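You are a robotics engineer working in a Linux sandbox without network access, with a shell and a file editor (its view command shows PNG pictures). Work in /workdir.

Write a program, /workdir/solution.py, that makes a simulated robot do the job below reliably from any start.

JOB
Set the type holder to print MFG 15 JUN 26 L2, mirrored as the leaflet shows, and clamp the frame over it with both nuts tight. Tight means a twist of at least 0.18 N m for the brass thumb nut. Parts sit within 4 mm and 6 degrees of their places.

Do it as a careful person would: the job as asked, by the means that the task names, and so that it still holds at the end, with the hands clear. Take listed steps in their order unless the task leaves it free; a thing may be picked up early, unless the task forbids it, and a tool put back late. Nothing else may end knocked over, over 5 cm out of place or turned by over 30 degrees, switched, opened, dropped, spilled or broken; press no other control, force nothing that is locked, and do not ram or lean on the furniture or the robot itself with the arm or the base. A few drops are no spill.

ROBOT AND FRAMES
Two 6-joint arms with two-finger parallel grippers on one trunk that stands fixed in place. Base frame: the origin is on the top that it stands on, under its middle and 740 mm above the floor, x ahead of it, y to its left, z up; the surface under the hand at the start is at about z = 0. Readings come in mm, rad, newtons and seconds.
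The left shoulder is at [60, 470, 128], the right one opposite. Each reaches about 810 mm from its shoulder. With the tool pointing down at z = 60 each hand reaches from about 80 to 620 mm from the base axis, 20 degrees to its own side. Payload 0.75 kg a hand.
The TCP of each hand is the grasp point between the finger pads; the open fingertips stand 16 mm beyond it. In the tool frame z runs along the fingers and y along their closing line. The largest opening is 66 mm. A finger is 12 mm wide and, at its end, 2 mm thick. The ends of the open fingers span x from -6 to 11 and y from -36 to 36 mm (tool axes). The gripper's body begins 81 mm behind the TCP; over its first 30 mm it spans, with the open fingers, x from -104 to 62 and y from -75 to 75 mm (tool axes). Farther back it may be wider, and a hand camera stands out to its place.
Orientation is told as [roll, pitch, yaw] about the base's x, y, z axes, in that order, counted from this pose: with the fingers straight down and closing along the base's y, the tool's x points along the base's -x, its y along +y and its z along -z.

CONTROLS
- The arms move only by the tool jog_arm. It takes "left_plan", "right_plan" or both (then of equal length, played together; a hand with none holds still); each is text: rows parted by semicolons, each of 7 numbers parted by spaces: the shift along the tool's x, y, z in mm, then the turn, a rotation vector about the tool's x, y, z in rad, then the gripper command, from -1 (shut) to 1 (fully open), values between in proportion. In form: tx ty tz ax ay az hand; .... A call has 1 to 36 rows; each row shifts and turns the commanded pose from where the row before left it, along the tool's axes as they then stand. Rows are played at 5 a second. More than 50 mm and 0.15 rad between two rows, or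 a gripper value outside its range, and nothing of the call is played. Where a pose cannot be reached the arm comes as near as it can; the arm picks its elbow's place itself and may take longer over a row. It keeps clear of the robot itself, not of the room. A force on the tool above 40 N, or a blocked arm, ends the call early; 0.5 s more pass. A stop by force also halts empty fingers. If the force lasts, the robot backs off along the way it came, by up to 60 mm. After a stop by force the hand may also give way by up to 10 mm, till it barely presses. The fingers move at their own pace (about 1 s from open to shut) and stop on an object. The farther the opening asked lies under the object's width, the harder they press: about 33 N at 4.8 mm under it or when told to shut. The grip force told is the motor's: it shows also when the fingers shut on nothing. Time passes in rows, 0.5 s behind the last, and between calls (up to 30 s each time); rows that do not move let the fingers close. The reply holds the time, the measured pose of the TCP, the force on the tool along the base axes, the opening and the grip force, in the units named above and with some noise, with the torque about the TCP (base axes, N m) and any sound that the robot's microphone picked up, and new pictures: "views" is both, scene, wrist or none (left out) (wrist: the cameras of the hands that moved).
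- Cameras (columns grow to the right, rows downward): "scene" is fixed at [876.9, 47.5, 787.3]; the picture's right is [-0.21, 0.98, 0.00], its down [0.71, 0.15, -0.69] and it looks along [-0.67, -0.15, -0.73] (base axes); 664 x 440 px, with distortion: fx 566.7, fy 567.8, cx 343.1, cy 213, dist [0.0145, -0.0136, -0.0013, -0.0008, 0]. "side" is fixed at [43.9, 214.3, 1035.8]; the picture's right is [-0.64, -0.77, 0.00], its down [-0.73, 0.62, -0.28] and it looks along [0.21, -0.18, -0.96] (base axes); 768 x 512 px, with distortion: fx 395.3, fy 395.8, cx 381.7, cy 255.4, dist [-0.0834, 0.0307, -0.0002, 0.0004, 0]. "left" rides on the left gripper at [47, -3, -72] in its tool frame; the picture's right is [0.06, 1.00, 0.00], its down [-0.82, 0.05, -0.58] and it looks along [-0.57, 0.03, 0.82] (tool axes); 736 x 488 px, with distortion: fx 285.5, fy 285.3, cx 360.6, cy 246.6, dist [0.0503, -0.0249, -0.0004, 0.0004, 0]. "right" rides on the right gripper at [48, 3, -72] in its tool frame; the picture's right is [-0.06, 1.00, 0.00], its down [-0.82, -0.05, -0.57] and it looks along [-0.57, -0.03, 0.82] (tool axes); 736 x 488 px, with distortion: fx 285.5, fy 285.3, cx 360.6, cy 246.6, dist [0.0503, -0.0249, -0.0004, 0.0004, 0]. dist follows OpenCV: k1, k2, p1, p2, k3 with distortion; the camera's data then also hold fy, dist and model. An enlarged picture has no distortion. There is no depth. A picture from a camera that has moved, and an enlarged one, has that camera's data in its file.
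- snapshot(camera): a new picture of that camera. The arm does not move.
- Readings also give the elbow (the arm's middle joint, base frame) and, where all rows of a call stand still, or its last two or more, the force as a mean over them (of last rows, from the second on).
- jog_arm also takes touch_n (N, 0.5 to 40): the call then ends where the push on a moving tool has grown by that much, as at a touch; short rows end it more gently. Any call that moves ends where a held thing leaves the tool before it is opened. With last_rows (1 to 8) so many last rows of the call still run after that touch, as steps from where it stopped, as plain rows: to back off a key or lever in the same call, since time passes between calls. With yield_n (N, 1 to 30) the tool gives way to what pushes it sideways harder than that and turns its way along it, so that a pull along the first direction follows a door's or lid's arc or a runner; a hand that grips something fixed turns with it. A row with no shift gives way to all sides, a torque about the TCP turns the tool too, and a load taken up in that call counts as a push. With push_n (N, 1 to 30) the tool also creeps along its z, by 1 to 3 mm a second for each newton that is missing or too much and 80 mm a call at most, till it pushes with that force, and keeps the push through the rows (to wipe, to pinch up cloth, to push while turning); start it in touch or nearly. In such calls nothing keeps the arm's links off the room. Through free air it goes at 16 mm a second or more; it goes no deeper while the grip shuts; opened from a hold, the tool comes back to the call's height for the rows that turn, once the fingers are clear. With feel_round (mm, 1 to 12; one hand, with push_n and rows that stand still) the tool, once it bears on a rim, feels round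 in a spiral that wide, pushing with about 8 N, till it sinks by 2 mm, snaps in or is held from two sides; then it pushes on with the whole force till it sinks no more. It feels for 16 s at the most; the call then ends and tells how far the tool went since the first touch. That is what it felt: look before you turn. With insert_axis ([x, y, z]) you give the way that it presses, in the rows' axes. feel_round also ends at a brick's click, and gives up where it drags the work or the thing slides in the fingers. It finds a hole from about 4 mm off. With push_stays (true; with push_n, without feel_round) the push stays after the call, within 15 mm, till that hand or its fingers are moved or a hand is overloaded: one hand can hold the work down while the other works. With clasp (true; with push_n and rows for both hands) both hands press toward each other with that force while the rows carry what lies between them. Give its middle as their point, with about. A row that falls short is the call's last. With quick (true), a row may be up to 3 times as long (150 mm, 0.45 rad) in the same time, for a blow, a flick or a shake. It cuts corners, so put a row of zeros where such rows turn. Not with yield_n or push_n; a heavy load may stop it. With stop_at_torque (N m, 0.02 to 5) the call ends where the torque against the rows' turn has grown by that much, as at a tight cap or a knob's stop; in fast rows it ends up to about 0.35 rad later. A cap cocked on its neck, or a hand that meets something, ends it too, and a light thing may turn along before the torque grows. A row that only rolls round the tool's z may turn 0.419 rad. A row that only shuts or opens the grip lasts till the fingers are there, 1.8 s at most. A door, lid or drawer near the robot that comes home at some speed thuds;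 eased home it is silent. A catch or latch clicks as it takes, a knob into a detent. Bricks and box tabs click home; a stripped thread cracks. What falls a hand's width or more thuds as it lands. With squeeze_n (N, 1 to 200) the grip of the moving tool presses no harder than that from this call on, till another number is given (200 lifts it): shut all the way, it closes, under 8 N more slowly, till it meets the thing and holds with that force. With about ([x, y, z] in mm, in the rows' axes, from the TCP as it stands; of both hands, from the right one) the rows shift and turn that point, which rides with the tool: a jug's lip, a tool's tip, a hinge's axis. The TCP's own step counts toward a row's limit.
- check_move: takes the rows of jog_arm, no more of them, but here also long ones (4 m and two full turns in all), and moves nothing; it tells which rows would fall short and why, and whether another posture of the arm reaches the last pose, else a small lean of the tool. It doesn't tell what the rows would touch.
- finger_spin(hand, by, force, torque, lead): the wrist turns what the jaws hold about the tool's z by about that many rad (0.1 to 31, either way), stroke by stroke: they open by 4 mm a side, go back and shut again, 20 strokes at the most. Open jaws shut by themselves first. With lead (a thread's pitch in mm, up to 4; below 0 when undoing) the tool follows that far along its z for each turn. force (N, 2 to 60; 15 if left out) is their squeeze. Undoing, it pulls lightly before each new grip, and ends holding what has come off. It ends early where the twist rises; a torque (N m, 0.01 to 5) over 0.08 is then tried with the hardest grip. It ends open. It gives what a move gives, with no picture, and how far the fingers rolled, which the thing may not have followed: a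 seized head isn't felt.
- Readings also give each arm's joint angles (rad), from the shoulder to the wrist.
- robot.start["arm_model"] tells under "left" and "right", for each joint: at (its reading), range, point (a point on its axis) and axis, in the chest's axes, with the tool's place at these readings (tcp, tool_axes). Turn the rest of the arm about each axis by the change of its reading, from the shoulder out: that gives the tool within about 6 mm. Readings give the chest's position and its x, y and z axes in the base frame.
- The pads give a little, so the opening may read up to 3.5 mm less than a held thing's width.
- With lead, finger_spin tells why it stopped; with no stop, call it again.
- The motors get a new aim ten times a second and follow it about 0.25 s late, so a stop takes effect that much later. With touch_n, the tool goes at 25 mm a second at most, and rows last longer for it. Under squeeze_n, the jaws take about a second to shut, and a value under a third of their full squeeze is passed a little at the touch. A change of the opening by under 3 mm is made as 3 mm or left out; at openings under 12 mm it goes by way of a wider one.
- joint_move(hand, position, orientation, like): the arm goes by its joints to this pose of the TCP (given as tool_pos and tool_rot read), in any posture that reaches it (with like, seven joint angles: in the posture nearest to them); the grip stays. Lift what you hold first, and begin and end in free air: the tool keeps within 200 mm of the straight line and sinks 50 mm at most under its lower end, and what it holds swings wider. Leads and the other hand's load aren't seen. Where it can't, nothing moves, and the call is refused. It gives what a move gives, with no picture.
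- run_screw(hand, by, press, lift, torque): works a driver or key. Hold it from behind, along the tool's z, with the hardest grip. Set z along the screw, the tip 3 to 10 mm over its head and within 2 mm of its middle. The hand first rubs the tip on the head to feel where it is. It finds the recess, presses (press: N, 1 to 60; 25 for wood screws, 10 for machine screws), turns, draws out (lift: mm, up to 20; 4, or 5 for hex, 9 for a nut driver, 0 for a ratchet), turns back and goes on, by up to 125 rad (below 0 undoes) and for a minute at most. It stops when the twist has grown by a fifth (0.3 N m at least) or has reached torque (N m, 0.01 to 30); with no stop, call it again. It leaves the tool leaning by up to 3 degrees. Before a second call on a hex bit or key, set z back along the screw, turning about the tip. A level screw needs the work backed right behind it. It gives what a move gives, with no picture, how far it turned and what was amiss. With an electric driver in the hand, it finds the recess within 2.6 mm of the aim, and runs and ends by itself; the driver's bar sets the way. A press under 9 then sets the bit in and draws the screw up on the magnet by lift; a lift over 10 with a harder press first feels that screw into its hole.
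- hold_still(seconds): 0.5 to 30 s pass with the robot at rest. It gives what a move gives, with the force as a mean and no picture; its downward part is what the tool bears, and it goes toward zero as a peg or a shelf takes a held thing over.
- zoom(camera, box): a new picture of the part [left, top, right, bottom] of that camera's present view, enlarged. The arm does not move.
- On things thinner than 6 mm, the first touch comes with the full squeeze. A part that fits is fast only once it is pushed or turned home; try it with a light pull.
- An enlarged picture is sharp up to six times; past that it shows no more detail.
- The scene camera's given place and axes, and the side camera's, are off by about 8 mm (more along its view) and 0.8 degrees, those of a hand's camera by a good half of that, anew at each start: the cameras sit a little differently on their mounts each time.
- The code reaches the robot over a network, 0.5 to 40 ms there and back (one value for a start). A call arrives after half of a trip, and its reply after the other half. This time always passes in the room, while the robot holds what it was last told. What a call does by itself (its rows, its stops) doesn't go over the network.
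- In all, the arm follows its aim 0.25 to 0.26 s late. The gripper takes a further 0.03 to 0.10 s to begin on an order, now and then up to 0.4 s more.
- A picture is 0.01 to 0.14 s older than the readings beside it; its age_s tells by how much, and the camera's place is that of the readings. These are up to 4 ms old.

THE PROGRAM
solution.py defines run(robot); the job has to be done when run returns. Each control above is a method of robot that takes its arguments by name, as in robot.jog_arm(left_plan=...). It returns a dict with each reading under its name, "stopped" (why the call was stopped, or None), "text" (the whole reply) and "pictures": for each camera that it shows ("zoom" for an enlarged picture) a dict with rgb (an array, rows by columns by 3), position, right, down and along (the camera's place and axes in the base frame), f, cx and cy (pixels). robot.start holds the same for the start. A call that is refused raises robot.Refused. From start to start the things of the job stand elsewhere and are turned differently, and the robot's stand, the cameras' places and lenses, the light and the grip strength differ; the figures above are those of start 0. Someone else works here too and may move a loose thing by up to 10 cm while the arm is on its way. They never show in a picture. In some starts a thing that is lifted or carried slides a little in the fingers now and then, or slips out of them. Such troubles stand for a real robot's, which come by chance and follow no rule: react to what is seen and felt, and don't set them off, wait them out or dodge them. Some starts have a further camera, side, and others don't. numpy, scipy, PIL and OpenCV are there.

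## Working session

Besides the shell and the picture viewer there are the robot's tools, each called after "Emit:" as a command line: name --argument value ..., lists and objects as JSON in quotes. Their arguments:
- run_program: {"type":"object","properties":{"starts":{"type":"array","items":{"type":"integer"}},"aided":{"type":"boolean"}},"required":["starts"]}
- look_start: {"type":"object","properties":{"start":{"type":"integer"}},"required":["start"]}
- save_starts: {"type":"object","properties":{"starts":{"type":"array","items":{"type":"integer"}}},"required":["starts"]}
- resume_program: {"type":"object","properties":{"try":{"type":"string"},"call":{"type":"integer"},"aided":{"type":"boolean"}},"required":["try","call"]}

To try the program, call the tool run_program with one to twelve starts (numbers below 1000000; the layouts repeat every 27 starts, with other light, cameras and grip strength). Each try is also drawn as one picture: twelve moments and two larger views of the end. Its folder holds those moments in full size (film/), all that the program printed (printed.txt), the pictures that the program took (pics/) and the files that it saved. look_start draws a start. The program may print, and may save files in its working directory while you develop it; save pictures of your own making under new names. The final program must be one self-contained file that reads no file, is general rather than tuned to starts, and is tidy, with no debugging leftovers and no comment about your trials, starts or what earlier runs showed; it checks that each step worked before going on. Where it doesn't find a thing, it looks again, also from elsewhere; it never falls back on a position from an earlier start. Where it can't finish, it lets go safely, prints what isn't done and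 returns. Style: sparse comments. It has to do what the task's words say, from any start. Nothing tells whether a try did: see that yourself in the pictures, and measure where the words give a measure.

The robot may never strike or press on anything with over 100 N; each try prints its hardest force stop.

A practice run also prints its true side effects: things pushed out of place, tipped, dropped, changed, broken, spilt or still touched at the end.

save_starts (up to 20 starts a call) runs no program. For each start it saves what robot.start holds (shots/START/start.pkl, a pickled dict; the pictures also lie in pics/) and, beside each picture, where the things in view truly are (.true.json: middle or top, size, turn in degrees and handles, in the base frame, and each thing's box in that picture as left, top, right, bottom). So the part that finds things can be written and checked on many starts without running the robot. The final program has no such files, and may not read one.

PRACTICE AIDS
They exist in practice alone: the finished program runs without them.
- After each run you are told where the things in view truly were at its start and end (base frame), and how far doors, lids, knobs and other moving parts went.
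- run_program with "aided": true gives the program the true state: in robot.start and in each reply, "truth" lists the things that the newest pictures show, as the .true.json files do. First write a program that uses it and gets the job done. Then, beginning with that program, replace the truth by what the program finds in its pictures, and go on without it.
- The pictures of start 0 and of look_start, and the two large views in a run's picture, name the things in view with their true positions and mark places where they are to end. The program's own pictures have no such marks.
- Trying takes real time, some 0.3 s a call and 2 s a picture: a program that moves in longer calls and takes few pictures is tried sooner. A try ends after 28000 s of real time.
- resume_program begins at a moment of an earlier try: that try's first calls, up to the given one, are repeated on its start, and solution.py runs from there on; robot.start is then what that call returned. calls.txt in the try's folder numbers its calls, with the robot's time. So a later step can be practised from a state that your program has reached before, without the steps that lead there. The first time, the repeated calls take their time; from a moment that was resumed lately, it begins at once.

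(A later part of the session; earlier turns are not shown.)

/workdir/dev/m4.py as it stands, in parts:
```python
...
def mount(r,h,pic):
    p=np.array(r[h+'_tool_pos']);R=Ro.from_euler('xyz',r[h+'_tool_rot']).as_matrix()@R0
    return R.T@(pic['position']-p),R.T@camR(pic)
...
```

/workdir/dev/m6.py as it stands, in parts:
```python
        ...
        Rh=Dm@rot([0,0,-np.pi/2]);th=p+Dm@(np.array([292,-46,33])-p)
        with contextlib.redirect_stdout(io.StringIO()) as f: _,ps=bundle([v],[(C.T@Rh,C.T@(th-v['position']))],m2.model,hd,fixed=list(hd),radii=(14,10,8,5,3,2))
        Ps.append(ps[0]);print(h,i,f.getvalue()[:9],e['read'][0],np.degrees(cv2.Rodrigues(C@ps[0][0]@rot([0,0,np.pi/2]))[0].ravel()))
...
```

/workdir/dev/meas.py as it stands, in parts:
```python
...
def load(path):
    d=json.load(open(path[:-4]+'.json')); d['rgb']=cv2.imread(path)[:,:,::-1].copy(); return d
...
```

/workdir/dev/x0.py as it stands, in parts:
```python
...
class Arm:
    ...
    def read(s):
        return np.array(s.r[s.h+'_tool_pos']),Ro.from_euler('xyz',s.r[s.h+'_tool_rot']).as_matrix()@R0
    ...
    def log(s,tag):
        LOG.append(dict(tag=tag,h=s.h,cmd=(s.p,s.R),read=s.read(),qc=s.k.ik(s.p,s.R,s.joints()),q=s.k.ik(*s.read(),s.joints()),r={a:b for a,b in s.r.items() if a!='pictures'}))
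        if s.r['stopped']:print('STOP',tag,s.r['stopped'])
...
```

View /workdir/tmp/a.png

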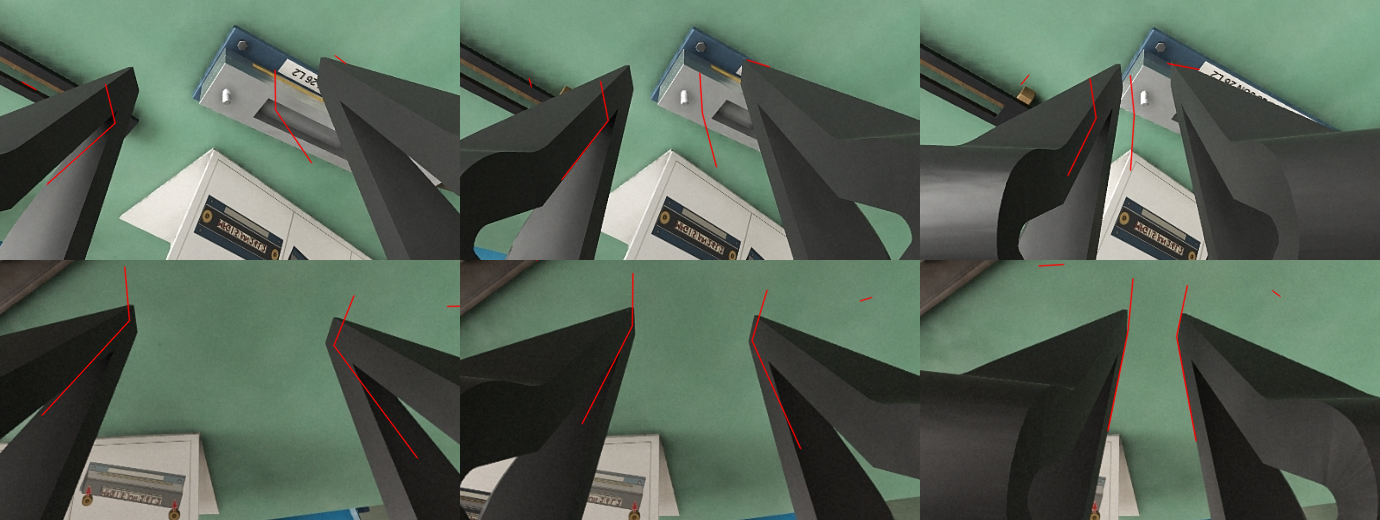

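```bash
cd /workdir; mkdir -p src; cat > src/10_geo.py <<'E'
"""Sets MFG 15 JUN 26 L2 in the type holder, lays the frame over it and tightens both nuts.

Lengths are in mm and angles in rad; a pose is a 4 x 4 matrix. A part's x runs along the
line of type towards its first word, its y away from the label and its z up.
"""
import cv2
import numpy as np
from scipy.spatial.transform import Rotation

X, Y, Z = np.eye(3)
FINGERS_DOWN = np.diag([-1.0, 1.0, -1.0])


def rot(vector):
    return cv2.Rodrigues(np.asarray(vector, float))[0]


def rotvec(matrix):
    return Rotation.from_matrix(matrix[:3, :3]).as_rotvec()


def pose(place=(0, 0, 0), turn=np.eye(3)):
    T = np.eye(4)
    T[:3, :3], T[:3, 3] = turn, place
    return T


def flat(x, y, z, yaw):
    return pose((x, y, z), rot(Z * yaw))


def shifted(T, by):
    return pose(T[:3, 3] + by, T[:3, :3])


def inv(T):
    return pose(-T[:3, :3].T @ T[:3, 3], T[:3, :3].T)


def carry(T, points):
    return np.asarray(points, float) @ T[:3, :3].T + T[:3, 3]


def yaw_of(T):
    return np.arctan2(T[1, 0], T[0, 0])


def wrap(angle, period=2 * np.pi):
    return (angle + period / 2) % period - period / 2


def norm(v):
    return float(np.linalg.norm(v))


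def unit(v):
    return v / np.maximum(np.linalg.norm(v, axis=-1, keepdims=True), 1e-9)


def upright(axes):
    u, _, v = np.linalg.svd(np.array(axes, float).T)
    return u @ v


def levelling(up):
    """The smallest turn that brings the direction up onto z."""
    axis = np.cross(up, Z)
    return rot(unit(axis) * np.arctan2(norm(axis), up[2]))
E
cat > src/20_pic.py <<'E'


class Picture:
    """An undistorted picture, its camera's pose and a mask of what can be seen in it."""

    def __init__(self, data, camera=None):
        self.K = np.array([[data["f"], 0, data["cx"]], [0, data.get("fy", data["f"]), data["cy"]], [0, 0, 1.0]])
        rgb = np.ascontiguousarray(data["rgb"], np.uint8)
        self.h, self.w = rgb.shape[:2]
        self.free = np.ones((self.h, self.w), np.uint8)
        if data.get("dist") is not None:
            maps = cv2.initUndistortRectifyMap(self.K, np.array(data["dist"], float), None, self.K,
                                               (self.w, self.h), cv2.CV_32FC1)
            rgb = cv2.remap(rgb, *maps, cv2.INTER_CUBIC, borderMode=cv2.BORDER_REPLICATE)
            self.free = cv2.remap(self.free, *maps, cv2.INTER_NEAREST)
        self.rgb = rgb
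        self.soft = cv2.GaussianBlur(rgb.astype(np.float32), (0, 0), 0.8)
        self.told = pose(data["position"], upright([data["right"], data["down"], data["along"]]))
        self.camera = self.told if camera is None else camera
        self._distances = None

    @property
    def eye(self):
        return self.camera[:3, 3]

    def pixels(self, points):
        c = carry(inv(self.camera), points)
        return c[..., :2] / np.maximum(c[..., 2:], 1.0) * np.diag(self.K)[:2] + self.K[:2, 2]

    def on_level(self, pixels, z):
        xy = (np.asarray(pixels, float) - self.K[:2, 2]) / np.diag(self.K)[:2]
        rays = np.concatenate([xy, np.ones_like(xy[..., :1])], -1) @ self.camera[:3, :3].T
        return self.eye + rays * (z - self.eye[2]) / np.minimum(rays[..., 2:], -1e-3)

    def scale(self, point):
        """Pixels to the millimetre at that point."""
        return self.K[0, 0] / max(carry(inv(self.camera), point)[2], 20.0)

    def shows(self, pixels, margin=3, free=None):
        u, v = np.moveaxis(np.rint(np.clip(pixels, -9, 9999)).astype(int), -1, 0)
        inside = (u >= margin) & (v >= margin) & (u < self.w - margin) & (v < self.h - margin)
        free = self.free if free is None else free
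        return inside & (free[np.clip(v, 0, self.h - 1), np.clip(u, 0, self.w - 1)] > 0)

    def without(self, *bodies, grow=3):
        """The mask of what can be seen past these convex bodies, each given by its corners."""
        free = self.free.copy()
        for corners in bodies:
            blank(free, cv2.convexHull(np.clip(self.pixels(corners), -5000, 5000).astype(np.int32)), grow)
        return free

    def sample(self, pixels, image=None):
        p = np.asarray(pixels, np.float32)
        grid = p.reshape(-1, p.shape[-2], 2)
        out = cv2.remap(self.soft if image is None else image, grid, None, cv2.INTER_LINEAR,
                        borderMode=cv2.BORDER_REPLICATE)
        return out.reshape(p.shape[:-1] + out.shape[2:])

    def distances(self):
        """For eight directions, each pixel's distance to an edge that faces that way."""
        if self._distances is None:
            image = cv2.GaussianBlur(self.soft, (0, 0), 0.7)
            gx, gy = cv2.Sobel(image, -1, 1, 0), cv2.Sobel(image, -1, 0, 1)
            best = (gx * gx + gy * gy).argmax(2)[..., None]
            gx, gy = np.take_along_axis(gx, best, 2)[..., 0], np.take_along_axis(gy, best, 2)[..., 0]
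            low = float(np.clip(2.5 * np.median(np.hypot(gx, gy)), 10, 24))
            edges = cv2.Canny((gx * 8).astype(np.int16), (gy * 8).astype(np.int16), low * 8, low * 16,
                              L2gradient=True) > 0
            facing = np.arctan2(gy, gx)
            self._distances = np.stack([
                cv2.distanceTransform((~(edges & (abs(wrap(facing - k * np.pi / 8, np.pi)) < 0.33))).astype(np.uint8),
                                      cv2.DIST_L2, 3) for k in range(8)])
        return self._distances

    def edge_offsets(self, pixels, normals, reach):
        """How far along each normal the likeliest edge lies, and its contrast."""
        steps = np.arange(-reach - 1, reach + 1.01, 0.5)
        line = pixels[:, None] + steps[:, None] * normals[:, None]
        along = (normals[:, ::-1] * [1, -1])[:, None]
        profile = sum(self.sample(line + k * along) for k in (-1.5, 0, 1.5)) / 3
        slope = np.linalg.norm(profile[:, 2:] - profile[:, :-2], axis=2)
        before, here, after, steps = slope[:, :-2], slope[:, 1:-1], slope[:, 2:], steps[2:-2]
        peaks = np.where((here >= before) & (here > after), here, 0)
        pick = np.arange(len(pixels)), (np.sqrt(peaks) * np.exp(-(steps / reach) ** 2)).argmax(1)
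        curve = np.minimum(before[pick] - 2 * here[pick] + after[pick], -1e-6)
        return steps[pick[1]] + np.clip(0.25 * (before[pick] - after[pick]) / curve, -0.5, 0.5), peaks[pick]


def blank(mask, outline, grow):
    outline = np.asarray(outline, np.int32).reshape(-1, 1, 2)
    cv2.fillPoly(mask, [outline], 0)
    cv2.polylines(mask, [outline], True, 0, 2 * grow + 1)


class Fit:
    """Fits a part's pose to the edges in a picture.

    model(eye) gives the part's visible edges for an eye in the part's frame. The pose may
    differ from the guess by about spread: shifts and turns in the part's axes, about pivot.
    """

    def __init__(self, picture, model, guess, spread, pivot=(0, 0, 0), free=None):
        self.picture, self.model, self.spread = picture, model, np.array(spread, float)
        self.free = picture.free if free is None else free
        self.pivot, self.guess = np.array(pivot, float), guess
        self.rng = np.random.default_rng(0)
        self.pose, self.score, self.count, self.error = guess, 0.0, 0, self.spread

    def moved(self, change):
        return self.guess @ pose(self.pivot + change[:3], rot(change[3:])) @ pose(-self.pivot)

    def points(self, change, most, visible=True):
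        T, picture = self.moved(change), self.picture
        edges = np.array(self.model(carry(inv(T), picture.eye)), float)
        ends = picture.pixels(carry(T, edges))
        counts = np.clip(np.linalg.norm(ends[:, 1] - ends[:, 0], axis=1) / 4, 1, 80).astype(int)
        which = np.repeat(np.arange(len(edges)), counts)
        share = np.concatenate([(np.arange(n) + 1) / (n + 1) for n in counts])[:, None]
        along = edges[which, 1] - edges[which, 0]
        points = edges[which, 0] + share * along
        pixels = picture.pixels(carry(T, points))
        tangents = unit(picture.pixels(carry(T, points + 0.01 * unit(along))) - pixels)
        keep = np.flatnonzero(picture.shows(pixels, 4, self.free) | (not visible))
        if len(keep) > most:
            weight = np.cumsum(counts[which[keep]] ** -0.5)
            keep = keep[np.unique(np.searchsorted(weight, (np.arange(most) + 0.5) / most * weight[-1]))]
        return points[keep], pixels[keep], tangents[keep, ::-1] * [1, -1]

    def projected(self, points, changes):
        M = self.picture.K @ inv(self.picture.camera)[:3] @ self.guess
        turns = M[:, :3] @ Rotation.from_rotvec(changes[:, 3:]).as_matrix()
        shifts = (self.pivot + changes[:, :3]) @ M[:, :3].T + M[:, 3]
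        c = (points - self.pivot).astype(np.float32) @ turns.transpose(0, 2, 1).astype(np.float32)
        c += shifts[:, None].astype(np.float32)
        return c[..., :2] / np.maximum(c[..., 2:], 1.0)

    def misfit(self, points, normals, changes, cap):
        picture = self.picture
        pixels = self.projected(points, changes)
        u = np.clip(pixels[..., 0] + 0.5, 0, picture.w - 1).astype(int)
        v = np.clip(pixels[..., 1] + 0.5, 0, picture.h - 1).astype(int)
        facing = np.rint(np.arctan2(normals[:, 1], normals[:, 0]) * 8 / np.pi).astype(int) % 8
        cost = np.minimum(picture.distances()[facing, v, u] / cap, 1)
        hidden = (self.free[v, u] == 0) | (u % (picture.w - 1) == 0) | (v % (picture.h - 1) == 0)
        return np.where(hidden, 0.7, cost).mean(1) + 0.002 * ((changes / self.spread) ** 2).sum(1)

    def search(self, starts=5):
        """Tries a grid of shifts and yaws, follows up the best and refines the winner."""
        points, _, normals = self.points(np.zeros(6), 110)
        if len(points) < 8:
            return self
        probe = self.projected(points, np.vstack([np.zeros(6), np.diag(self.spread) * 0.01]))
        travel = np.linalg.norm(probe[1:] - probe[0], axis=2).mean(1) * 100 + 1e-3
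        gridded = [0, 1, 5]
        cap = max(3.0, (np.prod(np.maximum(4 * travel[gridded], 4)) / 6000) ** (1 / 3))
        sides = [np.linspace(-2, 2, 2 * int(2 * travel[k] / cap + 0.5) + 1) * self.spread[k] * (4 * travel[k] >= cap)
                 for k in gridded]
        grid = np.zeros((int(np.prod([len(s) for s in sides])), 6))
        grid[:, gridded] = np.stack(np.meshgrid(*sides), -1).reshape(-1, 3)
        cost = self.misfit(points, normals, grid, 1.5 * cap)
        step = self.spread * np.minimum(cap / travel, 1)
        found = []
        for _ in range(starts):
            if np.isfinite(cost.min()):
                start = grid[cost.argmin()]
                found.append(self.descend(points, normals, start, step, cap))
                cost[(abs(grid - start) / step).max(1) < 1.7] = np.inf
        return self.refine(min(found, key=lambda f: f[0])[1])

    def descend(self, points, normals, change, step, cap):
        cover = np.diag(step * [1, 1, 1.5, 1.5, 1.5, 1]) ** 2
        for limit in np.geomspace(1.5 * cap, 2.5, 7):
            cloud = np.vstack([change, self.rng.multivariate_normal(change, cover, 250, method="cholesky")])
            cost = self.misfit(points, normals, cloud, limit)
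            best = cloud[np.argsort(cost)[:25]]
            change, cover = (best[0] + best.mean(0)) / 2, 1.3 * np.cov(best.T) + 0.1 * cover
        return cost.min(), change

    def refine(self, change=np.zeros(6), reaches=(4, 3, 2, 2)):
        for reach in reaches:
            points, pixels, normals = self.points(change, 500)
            if len(points) < 8:
                return self
            offsets, contrast = self.picture.edge_offsets(pixels, normals, reach)
            nudges = np.diag([0.1, 0.1, 0.1, 0.002, 0.002, 0.002])
            moves = self.projected(points, change + nudges) - self.projected(points, change - nudges)
            J = (moves * normals).sum(2).T / (2 * np.diag(nudges))
            step, prior = np.zeros(6), np.diag(self.spread ** -2.0)
            for width in (reach / 2, reach / 3, reach / 4, reach / 5):
                weights = np.clip(contrast / 4 - 0.5, 0, 1) / (1 + ((offsets - J @ step) / width) ** 2) ** 2
                H = J.T @ (J * weights[:, None]) + prior
                step = np.linalg.solve(H, J.T @ (weights * offsets) - prior @ change)
            change = change + step
        agree = (abs(offsets - J @ step) < 0.9) & (contrast > 2.5)
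        self.change, self.pose, self.error = change, self.moved(change), np.sqrt(np.diag(np.linalg.inv(H)))
        self.score, self.count = float(agree.mean()), int(agree.sum())
        return self
E
cat > src/30_models.py <<'E'


HOLDER_TOP, SLOT_DEPTH, SLOT_END, SLOT_SIDE, STUD_AT, STUD_HEIGHT = 36.0, 12.0, 79.35, 11.45, 112.0, 14.0
FRAME_THICKNESS, FRAME_RESTING = 5.0, 19.0
NUT_RADIUS, NUT_HEIGHT = 13.0, 11.0
CASE_FLOOR, SORT_HEIGHT, FOOT_HEIGHT, FOOT_SIDE, BODY_SIDE, RELIEF = 4.0, 29.0, 12.0, 11.0, 9.0, 1.2
FINGERTIP = 16.0


def loop(points):
    return list(zip(points, points[1:] + points[:1]))


def rectangle(x0, x1, y0, y1, z):
    return loop([(x0, y0, z), (x1, y0, z), (x1, y1, z), (x0, y1, z)])


def arc(x, y, z, radius, middle=0.0, half=np.pi, pieces=16):
    """Short tangents to a level circle."""
    angles = middle + half * ((2 * np.arange(pieces) + 1) / pieces - 1)
    out = np.stack([np.cos(angles), np.sin(angles), 0 * angles], 1)
    along = np.cross(Z, out) * radius * 0.1
    return list(zip((x, y, z) + radius * out - along, (x, y, z) + radius * out + along))


def cylinder(eye, x, y, bottom, top, radius, pieces=8):
    """The outline of an upright cylinder."""
    towards = np.arctan2(eye[1] - y, eye[0] - x)
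    half = np.arccos(min(radius / max(np.hypot(eye[0] - x, eye[1] - y), 1e-6), 1))
    edges = arc(x, y, top, radius, towards + np.pi, np.pi - half, pieces)
    if half > 0.8:
        edges += arc(x, y, bottom, radius, towards, half, pieces)
        for angle in (towards - half, towards + half):
            side = np.array([x + radius * np.cos(angle), y + radius * np.sin(angle), 0])
            edges.append((side + Z * bottom, side + Z * top))
    return edges


def block(x0, x1, y0, y1, z0, z1):
    return np.array([(x, y, z) for x in (x0, x1) for y in (y0, y1) for z in (z0, z1)], float)


def holder_body(eye):
    """The holder without its slot; the origin is the middle of its top."""
    edges = rectangle(-126, 126, -22, 22, 0)
    near, far = (eye[1] + (side - eye[1]) * (1 + 27.9 / max(eye[2], 1)) for side in (-22, 22))
    if near > -37:
        edges.append(((-75, -38, -27.9), (75, -38, -27.9)))
    if near > -34:
        edges += [((x, -38, -27.9), (x, min(near - 1, -24), -27.9)) for x in (-75, 75)]
    if near > -23:
        edges.append(((-75, -24, -27.9), (75, -24, -27.9)))
    if near > -39:
        level = -36 if eye[1] < -40 else -28.5
        edges += [((s * 82, -39.8, level), (s * 124, -39.8, level)) for s in (-1, 1)]
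    if far < 38:
        level = -36 if eye[1] > 40 else -28.5
        edges.append(((-124, 39.8, level), (124, 39.8, level)))
    return edges


def holder_edges(eye):
    edges = holder_body(eye) + rectangle(-SLOT_END, SLOT_END, -SLOT_SIDE, SLOT_SIDE, 0)
    for x in (-STUD_AT, STUD_AT):
        edges += cylinder(eye, x, 0, 0, STUD_HEIGHT - 0.2, 2.9, 3)
    return edges


def frame_edges(eye):
    """The origin is the middle of the frame's top."""
    edges = rectangle(-126, 126, -20, 20, 0) + rectangle(-80.5, 80.5, -9.35, 9.35, 0)
    for side in (-1, 1):
        edges += arc(side * STUD_AT, 0, 0, 3.8, pieces=8)
        if side * eye[1] > 20 + 0.1 * eye[2]:
            edges.append(((-126, side * 20, -4.8), (126, side * 20, -4.8)))
    return edges


def finger_edges(opening):
    def edges(eye):
        out = []
        for side in (-1, 1):
            y = opening / 2 + FP[2]
            out += [((FP[0], side * y, FINGERTIP), (FP[1], side * y, FINGERTIP)),
                    ((FP[1], side * y, FINGERTIP), (FP[1] + FP[4] * 45, side * (y + FP[7] * 45), FINGERTIP - 45)),
                    ((FP[0], side * (y + FP[3]), FINGERTIP), (FP[0] + FP[5] * 22, side * (y + FP[3] + FP[6] * 22), FINGERTIP - 22))]
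        return out
    return edges


FP = [6, -6, 0, 1.5, 0, 0.4, 0.4, 0]
E
cat > dev/lib.py <<'E'
import glob,pickle,json,sys,time
for _f in sorted(glob.glob('/workdir/src/*.py')): exec(compile(open(_f).read(),_f,'exec'))
np.set_printoptions(precision=2,suppress=True,linewidth=200)
def loadpic(path):
    d=json.load(open(path[:-4]+'.json')); d['rgb']=cv2.imread(path)[:,:,::-1].copy(); return d
def readpose(r,h): return pose(r[h+'_tool_pos'],Rotation.from_euler('xyz',r[h+'_tool_rot']).as_matrix()@FINGERS_DOWN)
def overlay(pic,items,im=None,col=(0,0,255)):
    if im is None:
        im=pic.rgb[:,:,::-1].copy()
    for model,T in items:
        for e in np.array(model(carry(inv(T),pic.eye)),float):
            P=carry(T,e[0]+(e[1]-e[0])*np.linspace(0,1,8)[:,None]);P=P[carry(inv(pic.camera),P)[:,2]>5]
            if len(P)>1: cv2.polylines(im,[np.round(np.clip(pic.pixels(P),-3000,3000)*16).astype(np.int32)],False,col,1,cv2.LINE_AA,4)
    return im
def tile(ims,cols,sc=1,out='/workdir/tmp/a.png',labels=None):
    ims=[cv2.resize(i,None,fx=sc,fy=sc,interpolation=cv2.INTER_AREA if sc<1 else cv2.INTER_CUBIC) for i in ims]
    H=max(i.shape[0] for i in ims);W=max(i.shape[1] for i in ims);rows=(len(ims)+cols-1)//cols
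    c=np.zeros((rows*H,cols*W,3),np.uint8)
    for k,i in enumerate(ims):
        i=np.ascontiguousarray(i)
        if labels: cv2.putText(i,str(labels[k]),(3,14),0,0.45,(0,255,255),1)
        c[k//cols*H:k//cols*H+i.shape[0],k%cols*W:k%cols*W+i.shape[1]]=i
    cv2.imwrite(out,c)
E
cat > dev/m7.py <<'E'
exec(open('dev/lib.py').read())
from scipy.optimize import least_squares
L=pickle.load(open('runs/008_start0/log.pkl','rb')); E=[e for e in L if 'pic' in e]
AX={};ims=[]
for h,idx in (('right',range(4,9)),('left',range(15,20))):
    Ps=[];Rr=[]
    for i in idx:
        e=E[i];pic=Picture(e['pic']);pic.free&=cv2.erode((cv2.blur(pic.rgb,(5,5)).max(2)>75).astype(np.uint8),np.ones((7,7)))
        G=flat(292,-46,33,-np.pi/2);t=time.time()
        f=Fit(pic,holder_edges,G,[8,8,4,.04,.04,.05],pivot=carry(inv(G),e['read'][0])).search()
        print(h,i,'%.2f %d t%.2f'%(f.score,f.count,time.time()-t),f.change[:3],np.degrees(f.change[3:]),f.error[:3],np.degrees(f.error[3:]))
        ims.append(overlay(pic,[(holder_edges,f.pose)]))
        Ps.append(inv(pic.camera)@f.pose);Rr.append(e['read'])
    Mt=inv(readpose(e['r'],h))@pic.told;t0,M=Mt[:3,3],Mt[:3,:3]
    A=[];b=[]
    for T,(p,Q) in zip(Ps,Rr):
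        R,t=T[:3,:3],T[:3,3]
        A.append(np.c_[R.T@M.T[:,:2],-np.eye(3)]);b.append(R.T@t+rot([0,0,np.pi/2])@p+R.T@M.T[:,2]*t0[2])
    x,*_=np.linalg.lstsq(np.vstack(A),np.concatenate(b),rcond=None);print('cam in tool',-x[:2],'given',t0,'res',np.vstack(A)@x-np.concatenate(b))
    ax=rotvec(Ps[0][:3,:3]@Ps[-1][:3,:3].T);print('axis in tool (deg)',np.degrees(M@ax/np.linalg.norm(ax)))
    AX[h]=pose(np.r_[-x[:2],t0[2]],M)
pickle.dump(AX,open('tmp/ax.pkl','wb'))
tile(ims[1:5]+ims[6:],4,0.6)
E
python3 dev/m7.py
```

```text
right 4 0.98 349 t0.15 [ 2.83 -1.22 -0.31] [-2.02  1.07 -4.25] [0.71 0.29 0.23] [0.14 0.27 0.05]
right 5 0.98 204 t0.13 [-0.23 -3.71 -0.57] [-2.45  0.96 -4.12] [1.38 0.44 0.39] [0.2  0.4  0.07]
right 6 0.92 194 t0.11 [-0.63 -7.26 -1.12] [-2.67  0.99 -4.18] [1.66 0.47 0.39] [0.21 0.48 0.08]
right 7 0.85 189 t0.11 [  2.25 -10.47   0.  ] [-2.44  0.76 -4.19] [1.51 0.44 0.41] [0.21 0.49 0.15]
right 8 0.86 234 t0.12 [  4.91 -12.61   0.3 ] [-2.21  0.37 -4.12] [1.   0.33 0.45] [0.18 0.4  0.14]
cam in tool [54.03  1.4 ] given [ 48.04   2.73 -71.82] res [-0.37  0.32 -0.14  0.59 -0.04  0.27  0.39 -0.32  0.74 -0.66 -0.17 -0.49  0.06  0.21 -0.38]
axis in tool (deg) [  0.21  -0.64 -57.29]
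left 15 0.92 210 t0.11 [-2.53 -1.75 -0.08] [ 0.78  2.44 -2.87] [0.83 0.51 0.77] [0.24 0.34 0.06]
left 16 0.92 237 t0.11 [-1.43  0.06 -0.03] [ 0.88  2.11 -3.02] [0.49 0.47 0.59] [0.24 0.27 0.07]
left 17 0.92 301 t0.11 [-0.76  0.85  0.14] [ 0.85  1.7  -3.11] [0.36 0.4  0.6 ] [0.23 0.23 0.05]
left 18 0.93 310 t0.11 [ 2.54  0.24 -0.5 ] [ 0.75  1.74 -3.06] [0.37 0.31 0.53] [0.19 0.22 0.06]
left 19 0.94 202 t0.10 [ 2.02 -1.5  -1.75] [ 0.42  0.74 -2.81] [0.71 0.31 0.64] [0.21 0.39 0.12]
cam in tool [47.51 -5.79] given [ 46.66  -3.42 -71.92] res [-0.21  0.33 -0.3  -0.1  -0.06 -0.41  0.76 -0.41 -0.53 -1.13 -0.1  -0.17  0.68  0.23  1.41]
axis in tool (deg) [-0.12  1.12 57.28]
```

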